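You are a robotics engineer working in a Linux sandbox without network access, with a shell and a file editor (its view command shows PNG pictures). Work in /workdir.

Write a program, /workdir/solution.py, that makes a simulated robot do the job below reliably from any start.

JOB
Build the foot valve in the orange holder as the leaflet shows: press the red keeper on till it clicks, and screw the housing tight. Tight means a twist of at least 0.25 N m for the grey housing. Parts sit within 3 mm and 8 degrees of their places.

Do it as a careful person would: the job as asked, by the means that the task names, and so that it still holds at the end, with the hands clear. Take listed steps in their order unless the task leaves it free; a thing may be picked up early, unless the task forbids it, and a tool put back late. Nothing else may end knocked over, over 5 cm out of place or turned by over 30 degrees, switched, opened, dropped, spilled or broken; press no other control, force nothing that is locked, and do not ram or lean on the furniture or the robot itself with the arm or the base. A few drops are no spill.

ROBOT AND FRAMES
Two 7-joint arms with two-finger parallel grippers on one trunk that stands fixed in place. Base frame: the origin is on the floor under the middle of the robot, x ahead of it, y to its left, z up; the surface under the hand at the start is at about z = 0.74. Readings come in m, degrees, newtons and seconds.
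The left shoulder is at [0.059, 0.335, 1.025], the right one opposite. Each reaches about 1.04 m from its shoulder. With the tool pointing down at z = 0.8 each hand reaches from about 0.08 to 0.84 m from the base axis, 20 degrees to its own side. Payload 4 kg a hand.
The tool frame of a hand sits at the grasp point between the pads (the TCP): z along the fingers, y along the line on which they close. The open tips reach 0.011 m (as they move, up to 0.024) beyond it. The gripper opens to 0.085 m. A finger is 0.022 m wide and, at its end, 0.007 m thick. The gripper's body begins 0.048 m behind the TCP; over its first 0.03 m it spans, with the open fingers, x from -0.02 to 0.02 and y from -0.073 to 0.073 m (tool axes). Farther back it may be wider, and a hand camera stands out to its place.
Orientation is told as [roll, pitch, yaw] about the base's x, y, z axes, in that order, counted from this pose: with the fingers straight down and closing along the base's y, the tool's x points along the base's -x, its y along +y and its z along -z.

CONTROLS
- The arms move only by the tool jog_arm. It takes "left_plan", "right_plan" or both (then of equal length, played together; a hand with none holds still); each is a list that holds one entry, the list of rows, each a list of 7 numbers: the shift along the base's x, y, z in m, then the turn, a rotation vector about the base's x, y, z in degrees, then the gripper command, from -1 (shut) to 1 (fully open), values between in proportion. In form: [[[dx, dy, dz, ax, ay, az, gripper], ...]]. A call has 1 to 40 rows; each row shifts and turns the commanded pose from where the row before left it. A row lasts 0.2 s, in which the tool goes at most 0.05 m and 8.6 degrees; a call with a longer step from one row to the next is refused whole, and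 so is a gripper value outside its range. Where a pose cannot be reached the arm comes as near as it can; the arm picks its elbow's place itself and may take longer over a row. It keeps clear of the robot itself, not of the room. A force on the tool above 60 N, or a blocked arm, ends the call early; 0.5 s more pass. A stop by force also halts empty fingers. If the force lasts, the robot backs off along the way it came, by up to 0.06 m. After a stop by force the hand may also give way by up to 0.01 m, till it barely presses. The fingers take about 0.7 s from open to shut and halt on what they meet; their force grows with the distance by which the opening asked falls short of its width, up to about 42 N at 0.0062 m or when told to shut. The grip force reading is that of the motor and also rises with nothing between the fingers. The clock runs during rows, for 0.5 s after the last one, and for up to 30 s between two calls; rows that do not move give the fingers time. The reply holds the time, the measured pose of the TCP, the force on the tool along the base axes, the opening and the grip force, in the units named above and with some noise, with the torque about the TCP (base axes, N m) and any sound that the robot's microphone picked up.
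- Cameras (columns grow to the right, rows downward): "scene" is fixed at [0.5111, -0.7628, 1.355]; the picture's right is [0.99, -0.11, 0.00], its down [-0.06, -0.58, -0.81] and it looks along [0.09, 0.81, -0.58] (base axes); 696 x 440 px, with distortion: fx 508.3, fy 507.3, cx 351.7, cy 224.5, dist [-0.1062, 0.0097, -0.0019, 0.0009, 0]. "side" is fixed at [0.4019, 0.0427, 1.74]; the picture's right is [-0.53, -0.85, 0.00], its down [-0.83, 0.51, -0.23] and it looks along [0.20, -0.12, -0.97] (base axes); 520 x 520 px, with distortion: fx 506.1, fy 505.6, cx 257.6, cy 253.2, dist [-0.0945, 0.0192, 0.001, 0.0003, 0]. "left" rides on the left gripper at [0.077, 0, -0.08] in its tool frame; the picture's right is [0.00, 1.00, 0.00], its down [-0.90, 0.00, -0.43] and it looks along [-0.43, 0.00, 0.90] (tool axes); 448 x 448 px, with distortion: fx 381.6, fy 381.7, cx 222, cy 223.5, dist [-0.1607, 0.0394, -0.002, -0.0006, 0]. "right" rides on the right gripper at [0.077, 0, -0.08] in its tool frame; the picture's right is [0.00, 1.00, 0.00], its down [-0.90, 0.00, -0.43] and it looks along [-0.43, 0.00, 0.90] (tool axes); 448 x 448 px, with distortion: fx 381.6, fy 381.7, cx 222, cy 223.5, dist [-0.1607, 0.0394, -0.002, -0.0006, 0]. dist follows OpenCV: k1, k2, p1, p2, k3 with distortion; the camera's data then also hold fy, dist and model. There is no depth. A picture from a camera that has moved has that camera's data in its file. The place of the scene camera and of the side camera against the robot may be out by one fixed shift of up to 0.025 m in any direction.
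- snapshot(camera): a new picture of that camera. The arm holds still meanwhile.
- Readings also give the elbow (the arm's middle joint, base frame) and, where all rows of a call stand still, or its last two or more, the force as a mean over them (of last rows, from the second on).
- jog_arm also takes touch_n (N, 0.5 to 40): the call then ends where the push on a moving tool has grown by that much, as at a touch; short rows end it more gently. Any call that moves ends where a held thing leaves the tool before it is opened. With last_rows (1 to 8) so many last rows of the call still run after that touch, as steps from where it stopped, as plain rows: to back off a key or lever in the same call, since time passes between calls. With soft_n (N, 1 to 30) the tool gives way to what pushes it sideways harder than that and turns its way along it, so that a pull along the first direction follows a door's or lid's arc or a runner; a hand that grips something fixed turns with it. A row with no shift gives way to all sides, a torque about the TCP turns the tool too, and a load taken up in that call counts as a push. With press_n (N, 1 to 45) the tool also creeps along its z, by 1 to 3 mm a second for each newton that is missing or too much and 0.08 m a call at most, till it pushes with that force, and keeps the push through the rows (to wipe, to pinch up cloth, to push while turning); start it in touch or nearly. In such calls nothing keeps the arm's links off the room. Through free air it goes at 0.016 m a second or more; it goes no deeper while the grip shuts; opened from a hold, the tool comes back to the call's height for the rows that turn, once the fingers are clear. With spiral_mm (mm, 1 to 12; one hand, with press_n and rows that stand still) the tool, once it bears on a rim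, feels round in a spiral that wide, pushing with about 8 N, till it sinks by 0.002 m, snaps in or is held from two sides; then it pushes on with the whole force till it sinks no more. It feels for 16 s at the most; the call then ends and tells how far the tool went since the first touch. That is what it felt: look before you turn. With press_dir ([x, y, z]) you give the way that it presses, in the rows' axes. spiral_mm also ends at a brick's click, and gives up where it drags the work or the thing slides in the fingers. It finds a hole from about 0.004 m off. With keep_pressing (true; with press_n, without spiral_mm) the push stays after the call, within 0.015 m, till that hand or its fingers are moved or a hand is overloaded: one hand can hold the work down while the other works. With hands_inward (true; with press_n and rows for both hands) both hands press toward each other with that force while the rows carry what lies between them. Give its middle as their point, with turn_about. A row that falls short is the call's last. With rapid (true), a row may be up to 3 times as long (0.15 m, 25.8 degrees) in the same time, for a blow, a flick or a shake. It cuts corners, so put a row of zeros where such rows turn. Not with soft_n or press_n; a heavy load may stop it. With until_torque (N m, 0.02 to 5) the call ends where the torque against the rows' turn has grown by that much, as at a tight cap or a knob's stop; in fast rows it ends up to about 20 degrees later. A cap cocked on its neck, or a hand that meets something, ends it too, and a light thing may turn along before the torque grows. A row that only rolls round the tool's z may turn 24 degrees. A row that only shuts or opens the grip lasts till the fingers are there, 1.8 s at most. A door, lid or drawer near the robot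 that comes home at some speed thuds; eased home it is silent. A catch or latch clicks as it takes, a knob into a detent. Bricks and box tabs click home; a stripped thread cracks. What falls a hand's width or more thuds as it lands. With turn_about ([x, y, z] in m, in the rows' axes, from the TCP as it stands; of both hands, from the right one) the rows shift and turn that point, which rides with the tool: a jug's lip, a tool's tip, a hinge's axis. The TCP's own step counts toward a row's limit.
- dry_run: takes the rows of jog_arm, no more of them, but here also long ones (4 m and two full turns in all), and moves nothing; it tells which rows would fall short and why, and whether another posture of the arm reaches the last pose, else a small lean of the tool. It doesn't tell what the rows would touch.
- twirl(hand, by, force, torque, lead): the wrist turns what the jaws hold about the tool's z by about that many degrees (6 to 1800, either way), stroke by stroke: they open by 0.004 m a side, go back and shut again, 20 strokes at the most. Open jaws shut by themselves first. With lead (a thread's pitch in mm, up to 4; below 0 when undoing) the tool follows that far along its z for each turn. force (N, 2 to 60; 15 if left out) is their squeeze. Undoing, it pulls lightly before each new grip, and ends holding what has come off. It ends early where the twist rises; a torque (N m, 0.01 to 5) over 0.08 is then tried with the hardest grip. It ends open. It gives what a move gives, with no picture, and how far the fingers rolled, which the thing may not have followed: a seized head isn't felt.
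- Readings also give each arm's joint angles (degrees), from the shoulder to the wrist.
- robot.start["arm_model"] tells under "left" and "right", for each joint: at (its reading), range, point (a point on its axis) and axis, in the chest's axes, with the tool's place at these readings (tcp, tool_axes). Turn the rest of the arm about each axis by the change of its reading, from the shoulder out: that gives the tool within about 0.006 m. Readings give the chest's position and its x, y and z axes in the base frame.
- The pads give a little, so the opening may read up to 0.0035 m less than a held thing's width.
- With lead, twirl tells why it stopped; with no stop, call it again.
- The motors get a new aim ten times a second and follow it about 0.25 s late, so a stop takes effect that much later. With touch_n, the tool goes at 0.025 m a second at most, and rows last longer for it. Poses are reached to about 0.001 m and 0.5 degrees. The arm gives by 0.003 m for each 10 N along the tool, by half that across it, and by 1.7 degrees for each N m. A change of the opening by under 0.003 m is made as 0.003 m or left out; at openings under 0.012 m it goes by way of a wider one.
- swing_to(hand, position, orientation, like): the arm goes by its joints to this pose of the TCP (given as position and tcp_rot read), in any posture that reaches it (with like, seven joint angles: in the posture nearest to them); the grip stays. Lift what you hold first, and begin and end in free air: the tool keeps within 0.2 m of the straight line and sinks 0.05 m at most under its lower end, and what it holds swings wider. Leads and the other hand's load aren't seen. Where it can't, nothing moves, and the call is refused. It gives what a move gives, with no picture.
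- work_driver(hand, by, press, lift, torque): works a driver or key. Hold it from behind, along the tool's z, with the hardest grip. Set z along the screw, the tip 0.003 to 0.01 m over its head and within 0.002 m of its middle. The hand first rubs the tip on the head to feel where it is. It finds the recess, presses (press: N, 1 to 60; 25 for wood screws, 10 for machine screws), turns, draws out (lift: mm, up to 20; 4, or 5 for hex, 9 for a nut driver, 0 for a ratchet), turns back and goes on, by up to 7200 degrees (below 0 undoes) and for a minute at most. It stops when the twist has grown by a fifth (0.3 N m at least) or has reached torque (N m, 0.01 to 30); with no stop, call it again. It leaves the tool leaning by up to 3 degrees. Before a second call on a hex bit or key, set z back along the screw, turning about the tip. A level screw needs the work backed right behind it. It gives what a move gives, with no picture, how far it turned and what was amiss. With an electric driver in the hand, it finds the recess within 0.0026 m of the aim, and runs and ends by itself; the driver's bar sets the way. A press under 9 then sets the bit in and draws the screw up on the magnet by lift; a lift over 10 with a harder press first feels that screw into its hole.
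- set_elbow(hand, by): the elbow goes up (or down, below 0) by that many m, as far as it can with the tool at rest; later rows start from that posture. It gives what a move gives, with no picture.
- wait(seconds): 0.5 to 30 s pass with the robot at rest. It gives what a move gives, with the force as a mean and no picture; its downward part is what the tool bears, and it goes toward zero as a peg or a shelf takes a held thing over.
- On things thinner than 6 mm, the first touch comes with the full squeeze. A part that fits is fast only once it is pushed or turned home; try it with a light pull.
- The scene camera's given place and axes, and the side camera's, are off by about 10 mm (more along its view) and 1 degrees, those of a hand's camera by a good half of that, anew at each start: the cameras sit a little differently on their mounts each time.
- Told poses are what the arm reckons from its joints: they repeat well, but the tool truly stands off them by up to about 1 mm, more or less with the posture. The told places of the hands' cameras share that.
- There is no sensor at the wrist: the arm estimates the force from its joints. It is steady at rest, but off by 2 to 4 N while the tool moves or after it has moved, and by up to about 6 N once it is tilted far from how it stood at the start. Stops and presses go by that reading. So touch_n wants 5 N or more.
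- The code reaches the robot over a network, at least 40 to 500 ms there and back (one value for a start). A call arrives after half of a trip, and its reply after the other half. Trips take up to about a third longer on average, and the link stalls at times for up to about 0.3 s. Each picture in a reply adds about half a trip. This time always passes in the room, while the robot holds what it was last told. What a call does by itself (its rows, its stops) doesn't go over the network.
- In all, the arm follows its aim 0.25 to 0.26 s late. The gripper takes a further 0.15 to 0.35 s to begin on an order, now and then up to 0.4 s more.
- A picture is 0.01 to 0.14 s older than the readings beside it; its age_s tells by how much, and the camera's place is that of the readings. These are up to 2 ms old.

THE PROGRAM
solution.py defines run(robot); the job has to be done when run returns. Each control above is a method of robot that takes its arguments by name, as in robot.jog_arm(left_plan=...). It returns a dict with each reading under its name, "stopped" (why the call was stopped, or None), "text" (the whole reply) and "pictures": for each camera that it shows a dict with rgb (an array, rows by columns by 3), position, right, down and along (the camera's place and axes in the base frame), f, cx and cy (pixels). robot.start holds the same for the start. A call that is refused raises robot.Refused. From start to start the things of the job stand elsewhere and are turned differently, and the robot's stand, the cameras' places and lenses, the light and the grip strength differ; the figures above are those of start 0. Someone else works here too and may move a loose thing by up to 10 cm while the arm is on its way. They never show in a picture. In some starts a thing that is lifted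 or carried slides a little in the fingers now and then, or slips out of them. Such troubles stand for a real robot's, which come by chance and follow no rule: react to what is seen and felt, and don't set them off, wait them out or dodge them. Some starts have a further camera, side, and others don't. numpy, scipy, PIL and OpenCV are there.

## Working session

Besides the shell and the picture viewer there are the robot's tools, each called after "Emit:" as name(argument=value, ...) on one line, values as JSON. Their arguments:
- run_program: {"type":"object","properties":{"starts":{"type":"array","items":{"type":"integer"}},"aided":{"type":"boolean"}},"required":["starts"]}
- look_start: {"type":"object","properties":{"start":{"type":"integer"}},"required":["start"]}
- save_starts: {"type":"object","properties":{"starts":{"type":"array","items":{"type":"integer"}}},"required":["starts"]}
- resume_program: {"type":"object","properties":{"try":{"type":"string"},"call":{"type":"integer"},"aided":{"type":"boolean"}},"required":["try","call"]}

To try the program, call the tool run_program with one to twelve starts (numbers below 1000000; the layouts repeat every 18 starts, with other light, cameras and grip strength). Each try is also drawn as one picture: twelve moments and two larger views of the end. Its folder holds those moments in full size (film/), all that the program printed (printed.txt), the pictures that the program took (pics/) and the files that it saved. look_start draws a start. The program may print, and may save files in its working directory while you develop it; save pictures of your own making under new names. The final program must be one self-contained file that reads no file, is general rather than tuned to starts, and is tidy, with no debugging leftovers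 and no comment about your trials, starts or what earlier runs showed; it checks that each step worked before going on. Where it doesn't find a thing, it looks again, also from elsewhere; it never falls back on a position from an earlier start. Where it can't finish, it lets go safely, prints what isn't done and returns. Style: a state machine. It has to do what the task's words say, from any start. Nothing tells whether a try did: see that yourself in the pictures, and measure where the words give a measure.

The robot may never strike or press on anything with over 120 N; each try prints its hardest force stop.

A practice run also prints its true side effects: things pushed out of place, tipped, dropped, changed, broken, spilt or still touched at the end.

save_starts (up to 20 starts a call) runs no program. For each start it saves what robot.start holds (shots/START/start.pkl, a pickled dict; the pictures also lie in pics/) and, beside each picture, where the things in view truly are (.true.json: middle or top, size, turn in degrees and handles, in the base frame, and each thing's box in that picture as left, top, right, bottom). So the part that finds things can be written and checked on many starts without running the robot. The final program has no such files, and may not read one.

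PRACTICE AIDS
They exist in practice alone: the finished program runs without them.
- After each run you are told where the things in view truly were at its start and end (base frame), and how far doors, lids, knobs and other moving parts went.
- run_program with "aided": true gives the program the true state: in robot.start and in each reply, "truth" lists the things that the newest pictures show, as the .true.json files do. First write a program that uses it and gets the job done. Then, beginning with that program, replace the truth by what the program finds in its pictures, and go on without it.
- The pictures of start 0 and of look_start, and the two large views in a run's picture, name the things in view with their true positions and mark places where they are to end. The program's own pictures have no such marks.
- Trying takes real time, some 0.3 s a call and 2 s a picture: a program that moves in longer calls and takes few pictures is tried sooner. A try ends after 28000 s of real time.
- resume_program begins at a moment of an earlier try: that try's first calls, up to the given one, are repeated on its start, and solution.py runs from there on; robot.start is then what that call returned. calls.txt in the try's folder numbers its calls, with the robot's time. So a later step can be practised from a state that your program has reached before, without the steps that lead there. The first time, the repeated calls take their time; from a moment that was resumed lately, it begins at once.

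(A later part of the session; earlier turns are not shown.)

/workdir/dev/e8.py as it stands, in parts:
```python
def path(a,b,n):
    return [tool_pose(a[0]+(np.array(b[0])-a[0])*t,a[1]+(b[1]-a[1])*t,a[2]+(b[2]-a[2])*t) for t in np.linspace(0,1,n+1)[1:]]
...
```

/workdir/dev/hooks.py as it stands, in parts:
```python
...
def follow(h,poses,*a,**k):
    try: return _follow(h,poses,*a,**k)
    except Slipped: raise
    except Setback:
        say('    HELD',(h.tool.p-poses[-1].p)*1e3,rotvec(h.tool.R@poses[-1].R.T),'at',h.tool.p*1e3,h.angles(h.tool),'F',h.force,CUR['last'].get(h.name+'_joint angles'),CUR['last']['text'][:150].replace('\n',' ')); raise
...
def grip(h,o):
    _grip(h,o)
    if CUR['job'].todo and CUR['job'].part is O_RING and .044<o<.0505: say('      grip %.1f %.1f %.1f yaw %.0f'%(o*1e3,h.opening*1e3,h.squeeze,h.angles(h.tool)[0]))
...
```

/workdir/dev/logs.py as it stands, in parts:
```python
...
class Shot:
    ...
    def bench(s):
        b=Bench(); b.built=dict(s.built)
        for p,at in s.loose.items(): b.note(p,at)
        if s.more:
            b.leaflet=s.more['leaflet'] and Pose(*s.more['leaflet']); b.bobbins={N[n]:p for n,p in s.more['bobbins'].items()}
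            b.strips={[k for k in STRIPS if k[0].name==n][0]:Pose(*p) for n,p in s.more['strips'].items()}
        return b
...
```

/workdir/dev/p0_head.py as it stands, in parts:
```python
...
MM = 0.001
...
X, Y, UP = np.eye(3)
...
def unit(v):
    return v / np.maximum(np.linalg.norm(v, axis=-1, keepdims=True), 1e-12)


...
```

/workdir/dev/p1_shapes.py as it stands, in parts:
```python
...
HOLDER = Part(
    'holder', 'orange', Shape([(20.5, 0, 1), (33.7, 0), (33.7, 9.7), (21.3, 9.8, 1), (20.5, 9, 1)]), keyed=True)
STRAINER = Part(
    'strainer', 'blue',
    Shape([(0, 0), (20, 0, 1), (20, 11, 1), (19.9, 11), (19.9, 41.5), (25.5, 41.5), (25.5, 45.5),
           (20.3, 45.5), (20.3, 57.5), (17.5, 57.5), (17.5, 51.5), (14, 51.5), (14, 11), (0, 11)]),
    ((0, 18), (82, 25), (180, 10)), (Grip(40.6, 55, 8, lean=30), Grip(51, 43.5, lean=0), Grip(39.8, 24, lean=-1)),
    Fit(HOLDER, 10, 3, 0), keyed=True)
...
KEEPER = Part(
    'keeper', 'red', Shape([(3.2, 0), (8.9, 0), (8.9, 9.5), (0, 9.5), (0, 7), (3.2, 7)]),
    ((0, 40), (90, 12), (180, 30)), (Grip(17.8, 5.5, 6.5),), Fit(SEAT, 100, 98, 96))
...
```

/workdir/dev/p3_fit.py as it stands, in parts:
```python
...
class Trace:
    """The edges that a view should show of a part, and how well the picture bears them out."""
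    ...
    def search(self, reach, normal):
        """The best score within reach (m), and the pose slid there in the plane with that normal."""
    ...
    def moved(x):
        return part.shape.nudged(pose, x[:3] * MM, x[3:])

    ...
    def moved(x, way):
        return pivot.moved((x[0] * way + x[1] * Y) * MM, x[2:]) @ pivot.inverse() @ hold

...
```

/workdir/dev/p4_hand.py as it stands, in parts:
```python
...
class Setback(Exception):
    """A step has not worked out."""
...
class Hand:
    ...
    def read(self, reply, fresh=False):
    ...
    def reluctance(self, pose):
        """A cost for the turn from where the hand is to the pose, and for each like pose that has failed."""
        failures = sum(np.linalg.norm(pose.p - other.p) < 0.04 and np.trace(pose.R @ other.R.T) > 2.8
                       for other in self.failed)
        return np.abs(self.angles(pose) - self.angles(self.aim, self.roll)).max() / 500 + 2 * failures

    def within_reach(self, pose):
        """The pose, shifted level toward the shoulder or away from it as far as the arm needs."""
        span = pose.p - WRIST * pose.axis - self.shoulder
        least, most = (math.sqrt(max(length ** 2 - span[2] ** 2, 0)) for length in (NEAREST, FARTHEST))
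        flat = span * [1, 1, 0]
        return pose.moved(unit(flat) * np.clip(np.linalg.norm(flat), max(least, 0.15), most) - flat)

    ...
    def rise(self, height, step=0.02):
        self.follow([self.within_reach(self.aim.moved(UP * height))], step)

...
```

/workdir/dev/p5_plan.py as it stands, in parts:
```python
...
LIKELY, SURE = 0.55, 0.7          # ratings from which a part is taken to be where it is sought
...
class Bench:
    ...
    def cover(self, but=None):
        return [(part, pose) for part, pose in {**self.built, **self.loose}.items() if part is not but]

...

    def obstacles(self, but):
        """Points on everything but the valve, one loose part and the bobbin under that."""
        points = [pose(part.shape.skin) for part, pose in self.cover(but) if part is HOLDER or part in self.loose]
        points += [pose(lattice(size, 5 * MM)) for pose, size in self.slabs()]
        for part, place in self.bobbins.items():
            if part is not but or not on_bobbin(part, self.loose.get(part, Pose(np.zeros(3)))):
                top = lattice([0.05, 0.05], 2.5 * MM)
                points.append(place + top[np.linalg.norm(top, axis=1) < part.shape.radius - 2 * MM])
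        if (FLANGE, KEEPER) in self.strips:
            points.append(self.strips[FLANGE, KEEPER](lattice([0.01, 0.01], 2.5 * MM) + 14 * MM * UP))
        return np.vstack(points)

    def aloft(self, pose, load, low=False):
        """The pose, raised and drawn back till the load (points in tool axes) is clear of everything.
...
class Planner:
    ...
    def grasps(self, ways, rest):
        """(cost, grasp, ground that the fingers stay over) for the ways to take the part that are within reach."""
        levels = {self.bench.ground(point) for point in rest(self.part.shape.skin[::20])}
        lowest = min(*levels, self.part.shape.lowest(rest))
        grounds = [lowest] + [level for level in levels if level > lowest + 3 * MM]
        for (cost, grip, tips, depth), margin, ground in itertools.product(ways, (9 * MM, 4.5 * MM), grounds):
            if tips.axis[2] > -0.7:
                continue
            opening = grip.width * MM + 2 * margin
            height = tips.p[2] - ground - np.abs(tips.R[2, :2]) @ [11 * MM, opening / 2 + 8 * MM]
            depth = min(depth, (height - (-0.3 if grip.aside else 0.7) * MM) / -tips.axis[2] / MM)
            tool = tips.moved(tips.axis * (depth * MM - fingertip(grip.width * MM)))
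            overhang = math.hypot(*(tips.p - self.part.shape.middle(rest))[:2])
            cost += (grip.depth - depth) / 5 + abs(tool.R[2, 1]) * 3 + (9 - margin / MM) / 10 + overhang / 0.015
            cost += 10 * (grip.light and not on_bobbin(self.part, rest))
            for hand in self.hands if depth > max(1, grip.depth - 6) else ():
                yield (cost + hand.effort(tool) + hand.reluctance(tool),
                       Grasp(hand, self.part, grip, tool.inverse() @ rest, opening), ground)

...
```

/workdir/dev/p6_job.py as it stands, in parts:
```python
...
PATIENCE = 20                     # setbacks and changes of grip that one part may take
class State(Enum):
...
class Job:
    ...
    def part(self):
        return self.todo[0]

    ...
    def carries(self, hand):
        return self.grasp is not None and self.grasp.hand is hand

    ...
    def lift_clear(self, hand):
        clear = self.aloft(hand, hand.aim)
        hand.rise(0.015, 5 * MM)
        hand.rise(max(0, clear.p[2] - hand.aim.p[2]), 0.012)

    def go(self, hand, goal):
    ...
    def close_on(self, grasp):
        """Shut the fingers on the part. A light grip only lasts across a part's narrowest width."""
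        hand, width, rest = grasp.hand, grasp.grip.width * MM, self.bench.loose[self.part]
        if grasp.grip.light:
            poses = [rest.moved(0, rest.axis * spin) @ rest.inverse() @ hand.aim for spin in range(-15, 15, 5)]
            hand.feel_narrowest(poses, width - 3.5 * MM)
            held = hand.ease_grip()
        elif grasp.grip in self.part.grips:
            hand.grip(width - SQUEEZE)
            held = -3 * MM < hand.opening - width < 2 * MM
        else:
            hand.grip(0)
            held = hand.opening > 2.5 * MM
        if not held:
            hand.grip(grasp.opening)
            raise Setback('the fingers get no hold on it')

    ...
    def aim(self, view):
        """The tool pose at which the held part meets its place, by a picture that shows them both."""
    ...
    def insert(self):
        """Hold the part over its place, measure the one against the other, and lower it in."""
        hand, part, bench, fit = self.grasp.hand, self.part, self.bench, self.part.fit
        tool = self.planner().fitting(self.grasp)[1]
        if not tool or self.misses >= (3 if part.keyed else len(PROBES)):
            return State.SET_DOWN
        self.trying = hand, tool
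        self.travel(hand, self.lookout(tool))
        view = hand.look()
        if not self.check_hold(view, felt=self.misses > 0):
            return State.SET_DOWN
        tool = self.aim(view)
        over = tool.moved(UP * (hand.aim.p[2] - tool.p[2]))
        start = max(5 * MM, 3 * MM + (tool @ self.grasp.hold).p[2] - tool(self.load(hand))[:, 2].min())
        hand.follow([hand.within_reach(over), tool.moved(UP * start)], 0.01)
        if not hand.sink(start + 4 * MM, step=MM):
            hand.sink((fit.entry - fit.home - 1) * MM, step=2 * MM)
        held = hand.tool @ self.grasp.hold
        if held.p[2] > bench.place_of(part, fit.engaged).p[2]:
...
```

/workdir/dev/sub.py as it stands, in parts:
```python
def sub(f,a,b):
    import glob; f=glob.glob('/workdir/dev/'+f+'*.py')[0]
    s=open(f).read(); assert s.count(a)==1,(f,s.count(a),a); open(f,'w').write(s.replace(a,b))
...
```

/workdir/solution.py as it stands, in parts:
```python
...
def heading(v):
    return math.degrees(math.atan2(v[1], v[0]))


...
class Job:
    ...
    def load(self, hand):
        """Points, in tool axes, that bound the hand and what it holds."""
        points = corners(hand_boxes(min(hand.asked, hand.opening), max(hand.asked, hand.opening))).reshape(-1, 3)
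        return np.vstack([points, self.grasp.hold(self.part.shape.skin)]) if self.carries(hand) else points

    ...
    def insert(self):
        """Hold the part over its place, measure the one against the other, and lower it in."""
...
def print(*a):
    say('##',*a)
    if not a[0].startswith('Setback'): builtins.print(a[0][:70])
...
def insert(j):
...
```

```bash
cd /workdir && cat dev/p2_vision.py dev/p3_fit.py
```

```text
# ---------------------------------------------------------------- pictures

CAMERA_MOUNT = Pose([0.077, 0, -0.08], np.array([[0, -0.9028, -0.43], [1, 0, 0], [0, -0.43, 0.9028]]))


def ramp(x, low, high):
    return np.clip((x - low) / (high - low), 0, 1)


def sample(image, uv):
    """Bilinear reading of an image at an array (n, m, 2) of pixel places."""
    uv = uv.astype(np.float32)
    return cv2.remap(image, uv[..., 0], uv[..., 1], cv2.INTER_LINEAR, borderMode=cv2.BORDER_REPLICATE)


class View:
    """A hand camera's picture, with its colours told relative to the table's."""

    def __init__(self, picture, tool, opening, mount=CAMERA_MOUNT):
        self.tool, self.opening, self.mount = tool, opening, mount
        self.focal = np.array([picture['f'], picture.get('fy', picture['f'])])
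        self.centre = np.array([picture['cx'], picture['cy']])
        self.dist = np.array(picture.get('dist', np.zeros(5)), float)
        self.rgb = np.asarray(picture['rgb'])[..., :3]
        self.size = np.array(self.rgb.shape[1::-1])
        rgb = cv2.GaussianBlur(self.rgb.astype(np.float32), (0, 0), 0.7)
        red, green, blue = np.moveaxis(rgb, 2, 0)
        wood = (red > 1.15 * blue) & (red < 1.4 * green) & (green > 45) & (green > 1.08 * blue)
        table = np.median(rgb[wood] if wood.any() else rgb.reshape(-1, 3), axis=0) + 1
        relative = rgb / table
        red, green, blue = np.moveaxis(np.log(relative + 0.06), 2, 0)
        self.light, self.cool, self.ruddy = relative.mean(2), blue - (red + green) / 2, red - green
        opponent = np.array([[1 / 3, -0.75, 1.5], [1 / 3, -0.75, -1.5], [1 / 3, 1.5, 0]])
        self.tones = (relative @ opponent).astype(np.float32)
        self.gain = 1 / (cv2.GaussianBlur(self.light, (0, 0), 12)[..., None] + 0.25)

    @property
    def camera(self):
        return self.tool @ self.mount

    def placed(self, tool, opening, mount):
        other = copy.copy(self)
        other.tool, other.opening, other.mount = tool, opening, mount
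        return other

    def remounted(self, mount):
        return self.placed(self.tool, self.opening, mount)

    def mask(self, colour):
        return COLOURS[colour](self).astype(np.float32)

    @functools.lru_cache(maxsize=6)
    def slopes(self, colour, blur):
        """The change per pixel of the three tones and of the colour's mask, rightward and downward."""
        image = cv2.GaussianBlur(np.dstack([self.tones, self.mask(colour)]), (0, 0), blur - 0.4)
        scale = blur * np.dstack([self.gain] * 3 + [np.ones_like(self.gain)])
        return [scale * slope for slope in np.gradient(image, axis=(1, 0))]

    def project(self, points):
        local = self.camera.inverse()(points)
        flat = np.clip(local[..., :2] / np.maximum(local[..., 2:], 1e-3), -1.3, 1.3)
        k1, k2, p1, p2, k3 = self.dist
        x, y, r2 = flat[..., 0], flat[..., 1], (flat ** 2).sum(-1)
        radial = 1 + r2 * (k1 + r2 * (k2 + r2 * k3))
        bent = np.stack([x * radial + 2 * p1 * x * y + p2 * (r2 + 2 * x * x),
                         y * radial + p1 * (r2 + 2 * y * y) + 2 * p2 * x * y], -1)
        return bent * self.focal + self.centre

    def ray(self, uv):
        flat = (np.reshape(uv, (-1, 1, 2)) - self.centre) / self.focal
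        flat = cv2.undistortPoints(flat, np.eye(3), self.dist).reshape(-1, 2)
        return np.c_[flat, np.ones(len(flat))] @ self.camera.R.T

    def at_height(self, uv, z):
        """Where the rays through the pixels meet the level z."""
        rays = self.ray(uv)
        return self.camera.p + rays * ((z - self.camera.p[2]) / np.minimum(rays[:, 2], -0.05))[:, None]

    def shows(self, points, margin=3):
        """Which points lie in the picture, and not behind the fingers."""
        uv = self.project(points)
        seen = ((uv > margin) & (uv < self.size - margin)).all(-1)
        eye, half, tip = self.mount.p, self.opening / 2, fingertip(self.opening)
        rays = self.tool.inverse()(points) - eye
        rays = np.where(np.abs(rays) < 1e-9, 1e-9, rays)
        boxes = [([-0.0118, half - 0.0008, tip - 0.04], [0.0118, half + 0.008, tip + 0.0008]),
                 ([-0.0100, half + 0.0050, tip - 0.04], [0.0100, half + 0.016, tip - 0.002]),
                 ([-0.0200, half - 0.0020, -0.05], [0.0200, half + 0.05, tip - 0.032])]
        for box, side in itertools.product(boxes, (1, -1)):
            cuts = (np.array(box)[:, None] * [1, side, 1] - eye) / rays
            enter, leave = cuts.min(0).max(-1), cuts.max(0).min(-1)
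            seen &= ~((enter < leave) & (enter < 1))
        return seen


# ---------------------------------------------------------------- fitting shapes to pictures

COLOURS = {
    'orange': lambda v: ramp(v.ruddy, 0.3, 0.6),
    'red': lambda v: ramp(v.ruddy, 0.4, 0.8),
    'blue': lambda v: ramp(v.cool, 0.45, 0.85),
    'brass': lambda v: (ramp(1.3 * np.maximum(v.light - 1.15, 0) - v.cool - v.ruddy, 0.14, 0.3)
                        * ramp(v.ruddy, 0.5, 0.3)),
    'grey': lambda v: np.maximum(ramp(v.cool, 0.15, 0.4) * ramp(v.cool, 1.0, 0.8), v.mask('black')),
    'white': lambda v: ramp(v.cool, 0.08, 0.28) * ramp(v.cool, 0.8, 0.6) * ramp(v.light, 0.3, 0.55),
    'black': lambda v: ramp(v.light, 0.55, 0.35) * ramp(v.cool - v.light, -0.58, -0.32) * ramp(v.cool, 0.8, 0.6),
    'steel': lambda v: ramp(v.cool, 0.8, 0.6) * np.maximum(
        ramp(v.cool, 0.06, 0.26),
        ramp(v.cool, 0, 0.08) * ramp(v.cool - cv2.GaussianBlur(v.cool, (0, 0), 10), 0.03, 0.16)),
    'wood': lambda v: ramp(abs(v.cool + 0.12), 0.37, 0.22) * ramp(abs(v.ruddy), 0.3, 0.2) * ramp(v.light, 0.45, 0.6),
}


def ranked(items):
    """The tuples by their first entry, a score, the highest first."""
    return sorted(items, key=lambda item: -item[0])


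def best_of(items):
    return ranked(items)[0]


def hidden(points, eye, cover):
    """Which points the parts, given as (part, pose), hide from the eye."""
    blocked = np.zeros(len(points), bool)
    for part, pose in cover:
        local = pose.inverse()
        blocked |= part.shape.blocks(local(points), unit(local(eye) - local(points)))
    return blocked


class Trace:
    """The edges that a view should show of a part, and how well the picture bears them out."""

    def __init__(self, view, part, pose, cover=()):
        self.view, self.colour, self.pose, self.shape = view, part.colour, pose, part.shape
        shape, eye = part.shape, view.camera.p
        sight = unit(shape.middle(pose) - eye)
        self.cover = [(other, at) for other, at in cover
                      if np.linalg.norm(cross(other.shape.middle(at) - eye, sight)) < other.shape.bulk + shape.bulk]
        index, border = shape.edges(pose.inverse()(eye))
        seen = self.visible(pose(shape.middles[index]))
        self.seen = seen.mean() if len(seen) else 0.0
        index, self.border = index[seen], border[seen]
        self.points = shape.middles[index]
        self.uv = view.project(pose(self.points))
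        along = view.project(pose(self.points + 0.1 * MM * shape.tangents[index])) - self.uv
        outward = view.project(pose(self.points + 0.1 * MM * shape.outward[index])) - self.uv
        self.normals = unit(along)[:, ::-1] * [1, -1]
        self.normals *= np.where((self.normals * outward).sum(1, keepdims=True) < 0, -1, 1)
        self.weights = np.linalg.norm(along, axis=1) * shape.lengths[index] / (0.1 * MM)

    def visible(self, points):
        return self.view.shows(points) & ~hidden(points, self.view.camera.p, self.cover)

    def evidence(self, shifts, blur):
        """For each edge piece and each of its shifts: the contrast, and the likeness to that edge."""
        du, dv = (sample(slope, self.uv[:, None] + shifts) for slope in self.view.slopes(self.colour, blur))
        nu, nv = self.normals.T[:, :, None, None]
        across, along = du * nu + dv * nv, dv * nu - du * nv
        contrast = np.linalg.norm(across[..., :3], axis=2) - 0.5 * np.linalg.norm(along[..., :3], axis=2)
        contrast = np.maximum(contrast, 0)
        step = np.maximum(-across[..., 3] - 0.5 * np.abs(along[..., 3]), 0)
        return contrast, 0.6 * (contrast / (contrast + 0.04) + self.border[:, None] * step / (step + 0.1))

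    def skin(self):
        """Where the shape's visible surface lies in the picture, and each spot's share of it."""
        points = self.pose(self.shape.skin)
        sight = unit(self.view.camera.p - points)
        share = ((self.shape.skin_normals @ self.pose.R.T) * sight).sum(1)
        seen = np.flatnonzero(share > 0.2)
        lifted = self.shape.skin[seen] + 0.3 * MM * self.shape.skin_normals[seen]
        seen = seen[~self.shape.blocks(lifted, sight[seen] @ self.pose.R) & self.visible(points[seen])]
        return self.view.project(points[seen]), share[seen]

    def scores(self, shifts, blur):
        """For each shift of the whole shape: its edges found, and its colour in it but not round it."""
        uv, share = self.skin()
        if self.border.sum() < 5 or len(uv) < 3:
            return np.zeros(len(shifts))
        mask = self.view.mask(self.colour)
        evidence = self.evidence(shifts, blur)[1]
        outline = np.average(evidence[self.border], axis=0, weights=self.weights[self.border])
        inner = self.weights * ~self.border
        details = inner @ (evidence - 0.15) / max(self.weights[self.border].sum(), inner.sum() / 1.5)
        fill = np.average(sample(mask, uv[:, None] + shifts), axis=0, weights=share)
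        around = (self.uv + (2.5 + blur) * self.normals)[self.border]
        spill = np.average(sample(mask, around[:, None] + shifts), axis=0, weights=self.weights[self.border])
        return outline + details + 0.5 * (fill - spill)

    def score(self):
        return self.scores(np.zeros((1, 2)), 1.0)[0]

    def search(self, reach, normal):
        """The best score within reach (m), and the pose slid there in the plane with that normal."""
        view, middle = self.view, self.shape.middle(self.pose)
        pixels = reach * view.focal[0] / np.linalg.norm(middle - view.camera.p)
        line = np.linspace(-pixels, pixels, 2 * min(10, math.ceil(pixels / 1.5)) + 1)
        shifts = np.array([shift for shift in itertools.product(line, line) if np.hypot(*shift) <= pixels])
        scores = self.scores(shifts, 1.0 if line[1] - line[0] < 2 else 2.0)
        ray = view.ray(view.project(middle) + shifts[scores.argmax()])[0]
        found = view.camera.p + ray * ((middle - view.camera.p) @ normal) / (ray @ normal)
        return scores.max(), self.pose.moved(found - middle)

    def match(self, window):
        """Seek each edge piece along its normal: where it is found, and with what weight."""
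        offsets = np.linspace(-window, window, 41)
        contrast, evidence = self.evidence(offsets[:, None] * self.normals[:, None], 1.0)
        best = (evidence * (1 - 0.3 * (offsets / window) ** 2)).argmax(1)
        rows = np.arange(len(best))
        for _ in range(round(30 / window)):
            nearby = np.clip(best[:, None] + [0, -1, 1], 0, len(offsets) - 1)
            best = nearby[rows, contrast[rows[:, None], nearby].argmax(1)]
        peaked = (best > 0) & (best < len(offsets) - 1)
        return self.uv + offsets[best, None] * self.normals, peaked * evidence[rows, best] ** 2 * self.weights


def adjust(spreads, scene, windows=(4, 2.5, 1.5), traces=None):
    """Find the unknowns for which the scene's parts lie best on the pictures' edges.

    scene(unknowns) lists (view, part, pose, cover); each unknown is expected within its spread of
    zero. Traces that are known to lie on their edges may be given to start from.
    """
    spreads = np.array(spreads, float)
    x = np.zeros(len(spreads))
    for window in windows:
        traces = traces or [Trace(*item) for item in scene(x * spreads)]
        used = [k for k, trace in enumerate(traces) if len(trace.uv)]
        if not used:
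            break
        found, weights = zip(*(traces[k].match(window) for k in used))
        weights = np.concatenate(weights) * 0.3

        def misses(at):
            items = scene(at * spreads)
            return np.concatenate([
                ((items[k][0].project(items[k][2](traces[k].points)) - uv) * traces[k].normals).sum(1)
                for k, uv in zip(used, found)])

        miss = misses(x)
        slopes = np.stack([(misses(x + 1e-3 * e) - miss) / 1e-3 for e in np.eye(len(x))], 1)
        step, trust = np.zeros(len(x)), weights
        for _ in range(8):
            step = -np.linalg.solve(slopes.T @ (trust[:, None] * slopes) + np.eye(len(x)),
                                    slopes.T @ (trust * miss) + x)
            trust = weights / (1 + ((miss + slopes @ step) / (0.4 * window)) ** 2)
        x, traces = x + step, None
    return x * spreads


def refine(part, pose, views, cover=(), place=3, height=0.01, tilt=0.01):
    """Fit a pose to the views; its place, height and tilt may be off by about so many mm and degrees."""
    spin = 6 if part.keyed or abs(pose.axis[2]) < 0.95 else 0.01

    def moved(x):
        return part.shape.nudged(pose, x[:3] * MM, x[3:])

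    spreads = [place, place, height, tilt, tilt, spin]
    return moved(adjust(spreads, lambda x: [(view, part, moved(x), cover) for view in views]))


def centred(part, pose, views):
    """A lying coil, top toward the robot, moved across to the middle of its colour: its sides are ragged."""
    pose = part.shape.nudged(pose, 0, 180 * UP * (pose.axis[0] > 0))
    across = unit(cross(UP, pose.axis))
    offsets = np.linspace(-1.8, 1.8, 37) * part.shape.radius
    points = pose(np.linspace(0.15, 0.85, 9)[:, None] * UP * part.shape.height)[:, None] + offsets[:, None] * across
    profile = sum(sample(view.mask(part.colour), view.project(points)).mean(0) for view in views)
    return pose.moved(across * np.average(offsets, weights=profile ** 2 + 1e-6))


def rating(part, pose, views, cover=(), slack=0.0):
    """How well the views that take in the part's place show it there, give or take the slack."""
    traces = [Trace(view, part, pose, cover) for view in views]
    traces = [trace for trace in traces if trace.seen > 0.3]
    total = sum(trace.seen * (trace.search(slack, UP)[0] if slack else trace.score()) for trace in traces)
    return 1.15 * total / (sum(trace.seen for trace in traces) + 0.3)


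def clutter(part, place, views, cover):
    """What share of the ground round a part at the place looks like neither wood nor a known part."""
    around = np.radians(np.arange(0, 360, 15))
    ring = np.c_[np.cos(around), np.sin(around), 0 * around]
    points = np.vstack([place + ring * (part.shape.bulk + gap * MM) for gap in (8, 16)])
    wood = [sample(view.mask('wood'), view.project(points)[None])[0][
                view.shows(points) & ~hidden(points, view.camera.p, cover)]
            for view in views if view.shows(place[None])[0]]
    wood = np.concatenate(wood + [[0]])
    return 1 - wood.mean()


def patches(view, part):
    """Spots of the part's colour and size, the plainest first: their middles and long axes in the picture."""
    shape, mask = part.shape, view.mask(part.colour)
    scale = view.focal[0] / np.linalg.norm(view.at_height(view.centre, STRIP_TOP)[0] - view.camera.p)
    inner, outer = 0.018 * scale if part is O_RING else 0, shape.radius * scale
    reach = math.ceil(max(1.5 * outer, 0.6 * shape.height * scale) + 3)
    offsets = np.mgrid[-reach:reach + 1, -reach:reach + 1][::-1]
    radius = np.hypot(*offsets)
    on = (radius >= inner) & (radius <= outer)
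    off = (radius <= reach) & ((radius > outer + 2) | (radius < inner - 2))
    response = cv2.filter2D(mask, -1, on / on.sum() - off / off.sum(), borderType=cv2.BORDER_REPLICATE)
    rows, columns = np.nonzero((response > 0.1) & (response >= cv2.dilate(response, np.ones((reach, reach)))))
    for k in np.argsort(-response[rows, columns]):
        spot = np.array([columns[k], rows[k]], float)
        if not view.shows(view.at_height(spot, STRIP_TOP))[0]:
            continue
        points = offsets[:, radius <= reach].T
        for _ in range(3 if shape.height > 2 * shape.radius else 1):
            weights = sample(mask, spot + offsets.transpose(1, 2, 0))[radius <= reach] + 1e-4
            middle = np.average(points, axis=0, weights=weights)
            spot = spot + middle * (part is not O_RING)
        yield spot, np.linalg.eigh(np.cov(points.T, aweights=weights))[1][:, 1]


def sightings(view, part, levels, allowed, cover):
    """The likeliest poses in which the part may rest by what one view shows."""
    def open_ground(spot):
        place = view.at_height(spot[0], STRIP_TOP)
        return (allowed(place[0]) and not hidden(place, view.camera.p, cover)[0]
                and clutter(part, place[0], [view], cover) < 0.7)

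    def tried(spot, along, tilt, yaw, level):
        height = shape.middle(shape.resting(UP, level, tilt))[2]
        place, ahead = view.at_height([spot, spot + along], height)
        pose = shape.resting(place, level, tilt, yaw + heading(ahead - place) * bool(tilt % 180))
        return Trace(view, part, pose, cover).search(3 * MM + 0.3 * shape.radius, UP)

    shape, found = part.shape, []
    spots = itertools.islice(filter(open_ground, patches(view, part)), 4)
    for spot, (tilt, _) in itertools.product(spots, part.rests):
        yaws = range(0, 360, 180 if shape.long else 45) if tilt % 180 else (-20, 0, 20) if part.keyed else (0,)
        tries = [best_of(tried(*spot, tilt, yaw, level) for level in levels) for yaw in yaws]
        found += ranked(tries)[:2 if tilt % 180 else 1]
    poses = [pose for score, pose in ranked(found)[:5] if score > 0.3]
    return [best_of(Trace(view, part, shape.nudged(pose, 0, UP * yaw), cover).search(5 * MM, UP)
                    for yaw in (0, -16, 16))[1] if shape.long and abs(pose.axis[2]) < 0.5 else pose for pose in poses]


def distinct(part, poses):
    """The poses without those that are much like an earlier one."""
    kept = []
    for pose in poses:
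        if all(np.linalg.norm(part.shape.middle(pose) - part.shape.middle(other)) > 2 * MM
               or np.trace(pose.R @ other.R.T) < 2.93 for other in kept):
            kept.append(pose)
    return kept


def crossing(views, points):
    """Where the lines of sight from two views through their points meet, and by how much they miss."""
    eyes = np.array([view.camera.p for view in views])
    rays = np.array(points) - eyes
    lengths = np.linalg.lstsq(rays.T * [1, -1], eyes[1] - eyes[0], rcond=None)[0]
    ends = eyes + lengths[:, None] * rays
    return ends.mean(0), np.linalg.norm(ends[1] - ends[0])


def perches(part, views, cover):
    """Poses, the best first, in which a pair of views may show the part, at any height and tilt."""
    shape, found, reach = part.shape, [], 3 * MM + 0.3 * part.shape.radius
    spots = [[view.at_height(spot, TABLE)[0] for spot, _ in itertools.islice(patches(view, part), 3)]
             for view in views]
    places = [crossing(views, pair) for pair in itertools.product(*spots)]
    places = [place for place, miss in places if miss < reach and -reach < place[2] - TABLE < 0.15]
    tilts = range(0, 91 if part.reversible else 181, 15)
    for place, tilt in itertools.product(places[:2], tilts):
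        for azimuth in range(0, 360, 30) if tilt % 180 else (-20, 0, 20) if part.keyed else (0,):
            pose = shape.resting(place, 0, tilt, azimuth)
            pose = pose.moved(place - shape.middle(pose))
            scores, slid = zip(*(Trace(view, part, pose, cover).search(reach, UP) for view in views))
            middle, miss = crossing(views, [shape.middle(at) for at in slid])
            found.append((sum(scores) - 100 * miss, pose.moved(middle - place)))
    return [pose for score, pose in ranked(found)]


def unconfined(part, pose, views, cover):
    """Fit a guess at a part that need not lie flat on anything to the views: its rating, and the pose."""
    for _ in range(3):
        pose = refine(part, pose, views, cover, height=4, tilt=10)
    return rating(part, pose, views, cover), pose


def confirm(part, pose, views, cover):
    """Fit a guess at a resting part to the views: its rating, and the pose."""
    views = [view for view in views if view.shows(part.shape.middle(pose)[None], -20)[0]]
    pose = refine(part, pose, views, cover)
    score = rating(part, pose, views, cover)
    return score, centred(part, pose, views) if views and part is SPRING and pose.axis[2] < 0.5 else pose


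def in_hand(part, hold, grip, view, felt=False):
    """Fit the pose, in tool axes, of a held part that may have slid or swung: its rating, and the pose.

    One picture hardly tells how far off a small part is. So a small shift is taken to be across the
    line of sight, a large one to be a slide downward, and either to be level if the height was felt.
    """
    def score(pose):
        return Trace(view, part, view.tool @ pose).search(0.7 * MM, view.camera.axis)[0]

    if part.keyed:
        hold = max((hold @ Pose(np.zeros(3), turn(UP, yaw)) for yaw in range(-30, 30, 5)), key=score)
    pivot = Pose(hold(UP * grip.height * MM))
    down = unit(view.tool.R[2] * [-1, 0, -1])

    def moved(x, way):
        return pivot.moved((x[0] * way + x[1] * Y) * MM, x[2:]) @ pivot.inverse() @ hold

    def fitted(start, way):
        spreads = [1.5, 0.4, 0.5, 4 if start.any() else 1.5, 2]
        change = adjust(spreads, lambda x: [(view, part, view.tool @ moved(start + x, way), ())])
        pose = moved(start + change, way)
        return Trace(view, part, view.tool @ pose).score(), pose

    still = fitted(np.zeros(5), cross(Y, down if felt else unit(pivot.p - view.mount.p)))
    way = cross(Y, down) if felt else down
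    starts = [np.array([slide, 0, 0, swing, 0]) for slide, swing
              in itertools.product((0, -2, 2, -4, 4, 6, 9), (0, -12, 12, -24, 24, -36, 36, -48, 48))]
    start = max(starts, key=lambda x: score(moved(x, way)) - 0.01 * abs(x[0]) - 0.35 * (x[3] != 0))
    shifted = fitted(start, way) if start.any() else still
    return shifted if shifted[0] > still[0] + 0.1 else still


def calibrate(holder, views):
    """Fit the holder's pose and each hand's camera mount to that hand's views of the holder."""
    owners, traces = [], []
    for k, own in enumerate(views):
        for view in own:
            pose = holder
            for reach in (30 * MM, 6 * MM):
                pose = Trace(view, HOLDER, pose).search(reach, UP)[1]
            trace = Trace(view, HOLDER, refine(HOLDER, pose, [view], height=5))
            if trace.seen > 0.6 and trace.score() > 0.7:
                owners.append(k)
                traces.append(trace)

    def solution(x):
        mounts = [CAMERA_MOUNT.moved(row[:3] * MM, row[3:]) for row in x[3:].reshape(-1, 6)]
        return holder.moved([*x[:2] * MM, 0], UP * x[2]), mounts

    def scene(x):
        pose, mounts = solution(x)
        return [(trace.view.remounted(mounts[k]), HOLDER, pose, ()) for k, trace in zip(owners, traces)]

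    spreads = [10, 10, 5] + [6, 6, 6, 0.6, 0.6, 0.6] * len(views)
    return solution(adjust(spreads, scene, (2.5, 3, 2, 1.5), traces))


def find_leaflet(views):
    """The middle of the line on which the leaflet stands, with x pointing to its back; or None."""
    rim = [np.zeros((0, 3))]
    for view in views:
        paper = cv2.morphologyEx((view.mask('white') > 0.5).astype(np.uint8), cv2.MORPH_CLOSE, np.ones((5, 5)))
        for outline in cv2.findContours(paper, cv2.RETR_EXTERNAL, cv2.CHAIN_APPROX_NONE)[0]:
            if cv2.contourArea(outline) > 2500:
                uv = outline[:, 0]
                points = view.at_height(uv, TABLE)
                behind = sample(paper, view.project(points + 6 * MM * X)[None])[0] > 0
                rim.append(points[behind & view.shows(points, 8) & (points[:, 0] > 0.5)])
    rim, best = np.vstack(rim), (100, None)
    for yaw in range(-45, 46) if len(rim) else ():
        axes = turn(UP, yaw)
        depth, across = (rim @ axes[:, :2]).T
        for front in np.arange(depth.min(), depth.max(), 3 * MM):
            line = across[np.abs(depth - front) < 4 * MM]
            if len(line) > best[0]:
                best = len(line), Pose(axes @ [front, np.percentile(line, [1, 99]).mean(), TABLE], axes)
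    return best[1]
```

```bash
cd /workdir && grep -n "flange" runs/042_start248*/trace.txt | head -5; awk '/flange\/SET_DOWN/{f=1} f' runs/042_start248*/trace.txt | head -70 | cut -c1-330; cat dev/sub.py; cat dev/sum.py
```

```text
9:    find #17 flange ('1.56', [614.0, 14.0, 764.0], 0) 
107:flange/LOCATE call 258 t 438 cpu 112
108:    find #62 flange ('1.64', [613.0, 14.0, 764.0], 0) err [-1.6  0.4 -0. ] tilt 0/0
109:flange/PICK call 264 t 443 cpu 113
114:flange/INSERT call 274 t 457 cpu 115
flange/SET_DOWN call 349 t 591 cpu 143
    dry: left hand would fall short: row 4, 5, 6 (row 4: joint 7 at its end (1 is at the shoulder); short by 0.076 m and 32.0 degrees; another posture of the arm reaches the last pose)
## Setback with the flange: it found no way there; nothing moved
flange/RECOVER call 352 t 595 cpu 143
    in-hand #81 1.62 [ 0. -0.  0.] [ 0.  -0.2 -0.2] err [ 0.1 -0.   0.5] tilt 180/180
flange/SET_DOWN call 353 t 595 cpu 143
    dry: left hand would fall short: row 3, 4, 5 (row 3: joint 7 at its end (1 is at the shoulder); short by 0.046 m and 38.0 degrees; another posture of the arm reaches the last pose)
## Setback with the flange: it found no way there; nothing moved
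flange/RECOVER call 356 t 597 cpu 143
    in-hand #82 1.64 [-0.  0. -0.] [-0. -0.  0.] err [0.2 0.2 0.2] tilt 180/180
flange/INSERT call 357 t 597 cpu 143
flange/SET_DOWN call 357 t 597 cpu 143
    dry: left hand would fall short: row 3, 4, 5 (row 3: joint 6, 7 at its end (1 is at the shoulder); short by 0.031 m and 31.0 degrees; another posture of the arm reaches the last pose)
## Setback with the flange: it found no way there; nothing moved
flange/RECOVER call 360 t 599 cpu 143
    in-hand #83 1.64 [ 0. -0.  0.] [ 0.  -0.  -0.1] err [0.2 0.2 0.2] tilt 180/180
flange/SET_DOWN call 361 t 599 cpu 143
    dry: left hand would fall short: row 3, 4, 5 (row 3: joint 7 at its end (1 is at the shoulder); short by 0.047 m and 37.0 degrees; another posture of the arm reaches the last pose)
## Setback with the flange: it found no way there; nothing moved
flange/RECOVER call 364 t 602 cpu 143
    in-hand #84 1.63 [0. 0. 0.] [ 0.   0.  -0.1] err [0.2 0.2 0.2] tilt 180/180
flange/INSERT call 365 t 602 cpu 144
flange/SET_DOWN call 365 t 602 cpu 144
    dry: left hand would fall short: row 3, 4, 5 (row 3: joint 7 at its end (1 is at the shoulder); short by 0.047 m and 36.0 degrees; another posture of the arm reaches the last pose)
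## Setback with the flange: it found no way there; nothing moved
flange/RECOVER call 368 t 604 cpu 144
    in-hand #85 1.64 [-0. -0. -0.] [ 0.  0. -0.] err [0.2 0.2 0.2] tilt 180/180
flange/SET_DOWN call 369 t 604 cpu 144
    dry: left hand would fall short: row 3, 4, 5 (row 3: joint 6, 7 at its end (1 is at the shoulder); short by 0.046 m and 36.0 degrees; another posture of the arm reaches the last pose)
## Setback with the flange: it found no way there; nothing moved
flange/RECOVER call 372 t 606 cpu 144
    in-hand #86 1.62 [ 0. -0.  0.] [-0.  0.  0.] err [0.6 0.2 0.5] tilt 180/180
flange/INSERT call 373 t 606 cpu 144
flange/SET_DOWN call 373 t 606 cpu 144
    dry: left hand would fall short: row 3, 4, 5 (row 3: joint 7 at its end (1 is at the shoulder); short by 0.031 m and 31.0 degrees; another posture of the arm reaches the last pose)
## Setback with the flange: it found no way there; nothing moved
flange/RECOVER call 376 t 609 cpu 144
    in-hand #87 1.63 [0. 0. 0.] [ 0. -0. -0.] err [0.6 0.2 0.4] tilt 180/180
flange/SET_DOWN call 377 t 609 cpu 145
    dry: left hand would fall short: row 3, 4, 5 (row 3: joint 7 at its end (1 is at the shoulder); short by 0.047 m and 37.0 degrees; another posture of the arm reaches the last pose)
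## Setback with the flange: it found no way there; nothing moved
flange/RECOVER call 380 t 611 cpu 145
    in-hand #88 1.63 [-0. -0. -0.] [-0.   0.   0.1] err [0.5 0.2 0.4] tilt 180/180
flange/INSERT call 381 t 611 cpu 145
flange/SET_DOWN call 381 t 611 cpu 145
    dry: left hand would fall short: row 3, 4, 5 (row 3: joint 7 at its end (1 is at the shoulder); short by 0.031 m and 31.0 degrees; another posture of the arm reaches the last pose)
## Setback with the flange: it found no way there; nothing moved
flange/RECOVER call 384 t 613 cpu 145
    in-hand #89 1.62 [0. 0. 0.] [ 0.   0.  -0.1] err [0.5 0.1 0.4] tilt 180/180
flange/SET_DOWN call 385 t 613 cpu 145
    dry: left hand would fall short: row 3, 4, 5 (row 3: joint 6, 7 at its end (1 is at the shoulder); short by 0.013 m and 6.0 degrees; another posture of the arm reaches the last pose)
## Setback with the flange: it found no way there; nothing moved
flange/RECOVER call 388 t 615 cpu 145
    in-hand #90 1.62 [0. 0. 0.] [ 0. -0. -0.] err [0.5 0.1 0.4] tilt 180/180
flange/INSERT call 389 t 615 cpu 146
flange/SET_DOWN call 389 t 615 cpu 146
    in-hand #91 1.55 [ 0.  -0.1  0. ] [-0.   0.4  0.1] err [-0.4 -0.7 -0.3] tilt 135/135
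    sink True went 6.0 of 10.0 side [-0.3  0.2] bottom 2.0 F [ 0.6 -0.2  1.3]
flange/LOCATE call 397 t 630 cpu 146
    find #93 flange ('1.41', [489.0, 166.0, 745.0], 180) 
flange/PICK call 403 t 634 cpu 151
    plan right w 27.8  open 46 [108.7  30.    0. ] phi 150
    sink False went 15.7 of 15.5 side [-0.6 -1.2]  F [2.2 2.  4.1]
    closed 27.9 force 17.6 calls 1
    in-hand #95 1.41 [-0.5 -1.3 -0.3] [ 0.   0.5 -0.1] err [1.5 1.5 0.3] tilt 180/180
flange/INSERT call 415 t 662 cpu 154
flange/SET_DOWN call 415 t 662 cpu 154
    in-hand #96 1.53 [ 0.  -0.1  0. ] [ 0.  -0.2 -0.1] err [-0.5  1.6 -0.5] tilt 105/105
    sink False went 6.5 of 10.0 side [0.2 0.3] bottom 8.7 F [-1.9 -1.9  6.2]
flange/LOCATE call 423 t 678 cpu 154
def sub(f,a,b):
    import glob; f=glob.glob('/workdir/dev/'+f+'*.py')[0]
    s=open(f).read(); assert s.count(a)==1,(f,s.count(a),a); open(f,'w').write(s.replace(a,b))
def between(f,a,b,new):
    import glob; f=glob.glob('/workdir/dev/'+f+'*.py')[0]
    s=open(f).read(); i=s.index(a); j=s.index(b,i) if b else len(s); open(f,'w').write(s[:i]+new+s[j:])
import sys,glob,re
AB=dict(SURVEY='SV',CALIBRATE='CAL',TAKE_STOCK='TS',LOCATE='L',PICK='P',SET_DOWN='SD',INSERT='I',SCREW='SC',INSPECT='v',CLICK='C',NEXT_PART='',RECOVER='',LOSE='',FINISH='F')
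for pat in sys.argv[1:]:
  for f in sorted(glob.glob('/workdir/runs/'+pat+'/trace.txt')):
    out=[];cur=None;last=''
    for l in open(f):
        m=re.match(r'(\S+)/(\w+) call (\d+) t (\d+)',l)
        if m:
            if m[1]!=cur: cur=m[1]; out.append('\n  '+cur[:4]+':')
            out.append(AB.get(m[2],m[2])); t=m[4]; st=m[2]
        elif l.startswith('## Setback'): out.append('<'+l.split(': ',1)[1].strip().replace('it ','').replace('the ','')[:34]+'>')
        elif l.startswith('## Not') or l.startswith('CRASH'): out.append('!!'+l.strip()[:60])
        elif 'FORCED' in l: out.append('FD')
        elif l.startswith('    plan'):
            w=l.split(); a=re.search(r'\[(.*)\]',l)[1].split(); out.append('(%s%s%s %d/%d φ%s)'%(w[1][0],w[3],'*' if 'makeshift' in l else '',float(a[1]),float(a[2]),w[-1]))
        elif l.startswith('    swing') and st!='SURVEY': out.append('SWING')
        elif l.startswith('    HELD'): out.append('HELD')
        elif l.startswith('    find') and st=='LOCATE':
            e=re.search(r'err \[(.*)\] tilt (\d+)/(\S+)',l)
            if 'None' in l.split('true')[0]: out.append('none')
            elif e:
                d=max(abs(float(x)) for x in e[1].split())
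                if d>2.5 or int(e[2])>3: out.append('[e%.0f t%s/%s]'%(d,e[2],e[3]))
    rows=' '.join(x for x in out if x).split('\n')[1:]
    rows=[r.strip() for r in rows if not re.fullmatch(r'\s*\S+ (SV CAL TS )?L P \(\S+ -?\d+/0 φ\d+\) I v( C)?\s*|\s*-: F\s*|\s*hous: L P \(\S+ \S+ φ\d+\) I SD L P \(\S+ \S+ φ\d+\) I SC v\s*',r)]
    print(f.split('/')[-2],'t',t,'|',' | '.join(r[:420] for r in rows))
```

```bash
cd /workdir && sed -n 107,150p runs/042_start248*/trace.txt | cut -c1-250; grep -n -B3 -A3 "swing_to" runs/042_start248*/calls.txt | sed -n 20,60p | cut -c1-300; python - <<'E'
import pickle,glob,numpy as np
import sys; sys.path.insert(0,'/workdir')
import solution as S
L=pickle.load(open(glob.glob('/workdir/runs/042_start248*/log.pkl')[0],'rb'))
for k in (79,80,81,82,91):
    l=L[k]; p,R=l[3]; print(k,l[0],l[1],p, S.heading(R[:,1])-90, S.heading(-R[2,::-2]))
E
```

```text
flange/LOCATE call 258 t 438 cpu 112
    find #62 flange ('1.64', [613.0, 14.0, 764.0], 0) err [-1.6  0.4 -0. ] tilt 0/0
flange/PICK call 264 t 443 cpu 113
    plan left w 13.8  open 32 [90.  0.  0.] phi 0
    sink False went 13.3 of 13.3 side [-0.5  0.1]  F [ 1.2 -0.8  0. ]
    closed 13.7 force 20.1 calls 1
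    in-hand #64 1.80 [-0.2  0.1 -0.1] [-0.  -0.1 -0. ] err [-0.4 -0.  -0.1] tilt 0/0
flange/INSERT call 274 t 457 cpu 115
    heard thud
    FORCED flip [457.3 290.8 830. ]
flange/LOCATE call 279 t 470 cpu 115
    find #66 flange ('1.53', [495.0, 252.0, 745.0], 0) err [-1.5 -0.6  0. ] tilt 0/0
    find #68 flange ('1.54', [495.0, 252.0, 745.0], 0) err [-1.3 -0.6  0. ] tilt 0/0
flange/PICK call 291 t 485 cpu 124
    plan left w 13.8  open 32 [210.   0.  -0.] phi 0
    sink False went 14.0 of 13.3 side [0.4 0.4]  F [ 0.8 -0.5 -0.7]
    closed 14.1 force 20.3 calls 1
    in-hand #70 1.83 [-0.8  0.  -0.6] [-0.  -0.3 -0. ] err [-0.7  0.4  0.9] tilt 0/0
flange/INSERT call 301 t 502 cpu 125
    FORCED flip [490.7 270.7 830. ]
flange/LOCATE call 306 t 515 cpu 125
    find #72 flange ('1.52', [482.0, 213.0, 745.0], 0) err [-0.6 -1.   0. ] tilt 0/0
    find #74 flange ('1.47', [483.0, 213.0, 745.0], 0) err [-0.5 -1.   0. ] tilt 0/0
flange/PICK call 318 t 531 cpu 133
    plan left w 13.8  open 32 [150.   0.  -0.] phi 0
    sink False went 13.9 of 13.3 side [-0.2 -0.5]  F [ 0.2 -1.3 -0.8]
    closed 14.1 force 20.1 calls 1
    in-hand #76 1.81 [0.1 0.1 0. ] [-0.  -0.5 -0. ] err [-1.3  0.2  0.2] tilt 1/0
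flange/INSERT call 328 t 548 cpu 134
    FORCED flip [463.3 271.  830. ]
flange/LOCATE call 333 t 562 cpu 134
    find #78 flange ('1.37', [471.0, 276.0, 745.0], 180) 
flange/PICK call 339 t 570 cpu 140
    plan left w 27.8  open 46 [179.1  30.    0. ] phi 150
    sink False went 16.0 of 15.5 side [ 0.3 -0. ]  F [0.5 2.1 0.5]
    closed 27.9 force 17.1 calls 1
    in-hand #80 1.64 [-0.1  0.1 -0.1] [-0.  -0.2  0.1] err [-0.2 -0.3  0.4] tilt 180/180
flange/INSERT call 349 t 591 cpu 143
flange/SET_DOWN call 349 t 591 cpu 143
    dry: left hand would fall short: row 4, 5, 6 (row 4: joint 7 at its end (1 is at the shoulder); short by 0.076 m and 32.0 degrees; another posture of the arm reaches the last pose)
## Setback with the flange: it found no way there; nothing moved
flange/RECOVER call 352 t 595 cpu 143
    in-hand #81 1.62 [ 0. -0.  0.] [ 0.  -0.2 -0.2] err [ 0.1 -0.   0.5] tilt 180/180
flange/SET_DOWN call 353 t 595 cpu 143
79 flange/PICK left [0.5 0.3 0.8] -181.0500000380772 30.00003778752033
80 flange/PICK left [0.5 0.3 0.8] -181.04984881201386 29.900037711135926
81 flange/RECOVER left [0.5 0.3 1. ] -181.0500000380772 30.00003778752033
82 flange/RECOVER left [0.5 0.3 1. ] -181.0500000380772 30.00003778752033
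91 flange/SET_DOWN left [0.5 0.2 0.8] -90.1 -15.200000000000003
```

```bash
cd /workdir && python - <<'E'
exec(open('dev/sub.py').read())
sub('p4',"/ 500 + 2 * failures","/ 500 + 2 * failures ** 2")
sub('p5','''    def obstacles(self, but):
''','''    def sidestep(self, points):
        """The level shift that takes the points of a part beside the valve out from under the strainer's collar."""
        offsets = (points - self.built[HOLDER].p) * [1, 1, 0]
        middle, radius = offsets.mean(0), STRAINER.shape.radius
        if STRAINER not in self.built or np.linalg.norm(middle) < radius:
            return np.zeros(3)
        return unit(middle) * max(0, radius + 8 * MM - (offsets @ unit(middle)).min())

    def intact(self, view, cover):
        """False where the view should show the keeper on top of the valve, and doesn't."""
        trace = KEEPER in self.built and Trace(view, KEEPER, self.built[KEEPER], self.cover(KEEPER) + cover)
        return not trace or trace.seen < 0.5 or trace.search(3 * MM, UP)[0] > LIKELY

    def obstacles(self, but):
''')
sub('p5',"for hand in self.hands if depth > max(1, grip.depth - 6) else ():","for hand in self.hands if depth > (1 if grip.light else max(1, grip.depth - 6)) else ():")
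sub('p6','''        clear = self.aloft(hand, hand.aim)
        hand.rise(0.015, 5 * MM)
''','''        clear = self.aloft(hand, hand.aim)
        aside = self.bench.sidestep((hand.aim @ self.grasp.hold)(self.part.shape.skin)) if self.carries(hand) else 0
        hand.follow([hand.within_reach(hand.aim.moved(aside + 0.015 * UP))], 5 * MM)
''')
sub('p6','''        elif grasp.grip in self.part.grips:
''','''        elif grasp.grip in self.part.grips and not grasp.grip.aside:
''')
sub('p6',"held = hand.opening > 2.5 * MM","held = hand.opening > 2 * MM")
sub('p6','''            return State.SET_DOWN
        tool = self.aim(view)
''','''            return State.SET_DOWN
        if not bench.intact(view, [(part, hand.tool @ self.grasp.hold)]):
            self.detours += PATIENCE // 3
            raise Setback('the valve does not stand as it was built')
        tool = self.aim(view)
''')
E
grep -n "sidestep\|intact" dev/p*.py; cat dev/logs.py | head -40
```

```text
dev/p5_plan.py:127:    def sidestep(self, points):
dev/p5_plan.py:135:    def intact(self, view, cover):
dev/p6_job.py:90:        aside = self.bench.sidestep((hand.aim @ self.grasp.hold)(self.part.shape.skin)) if self.carries(hand) else 0
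dev/p6_job.py:344:        if not bench.intact(view, [(part, hand.tool @ self.grasp.hold)]):
exec(open('/workdir/dev/lib.py').read())
np.set_printoptions(precision=2,suppress=True,linewidth=180)
N={p.name:p for p in PARTS+(HOLDER,)}
class Shot:
    def __init__(s,l,run,k):
        s.tag,s.hand,s._p,s._t,s.opening,s._m,s.truth,w,g=l[:9]; s.run,s.k=run,k; s.more=l[9] if len(l)>9 else None
        s.part=N.get(s.tag.split('/')[0]); s.state=s.tag.split('/')[1]; s.tool=Pose(*s._t)
        s.built={N[n]:Pose(*p) for n,p in w['built'].items()}; s.loose={N[n]:Pose(*p) for n,p in w['loose'].items()}
        s.hold=g and Pose(g[0],g[1]); s.grip=g and Grip(*g[2])
    def view(s): return View(dict(s._p,rgb=cv2.imdecode(s._p['rgb'],1)),s.tool,s.opening,Pose(*s._m))
    def true(s,part=None):
        for n,t in s.truth.items():
            if n.endswith((part or s.part).name): return t
    def bench(s):
        b=Bench(); b.built=dict(s.built)
        for p,at in s.loose.items(): b.note(p,at)
        if s.more:
            b.leaflet=s.more['leaflet'] and Pose(*s.more['leaflet']); b.bobbins={N[n]:p for n,p in s.more['bobbins'].items()}
            b.strips={[k for k in STRIPS if k[0].name==n][0]:Pose(*p) for n,p in s.more['strips'].items()}
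        return b
def shots(run):
    d=glob.glob('/workdir/runs/'+run)[0]
    return [Shot(l,os.path.basename(d),k) for k,l in enumerate(pickle.load(open(d+'/log.pkl','rb')))]
def runs(pat): return sorted(os.path.basename(os.path.dirname(f)) for f in glob.glob('/workdir/runs/'+pat+'/log.pkl'))
def label(im,t): cv2.putText(im,t,(3,14),0,.45,(255,0,0),1); return im
```

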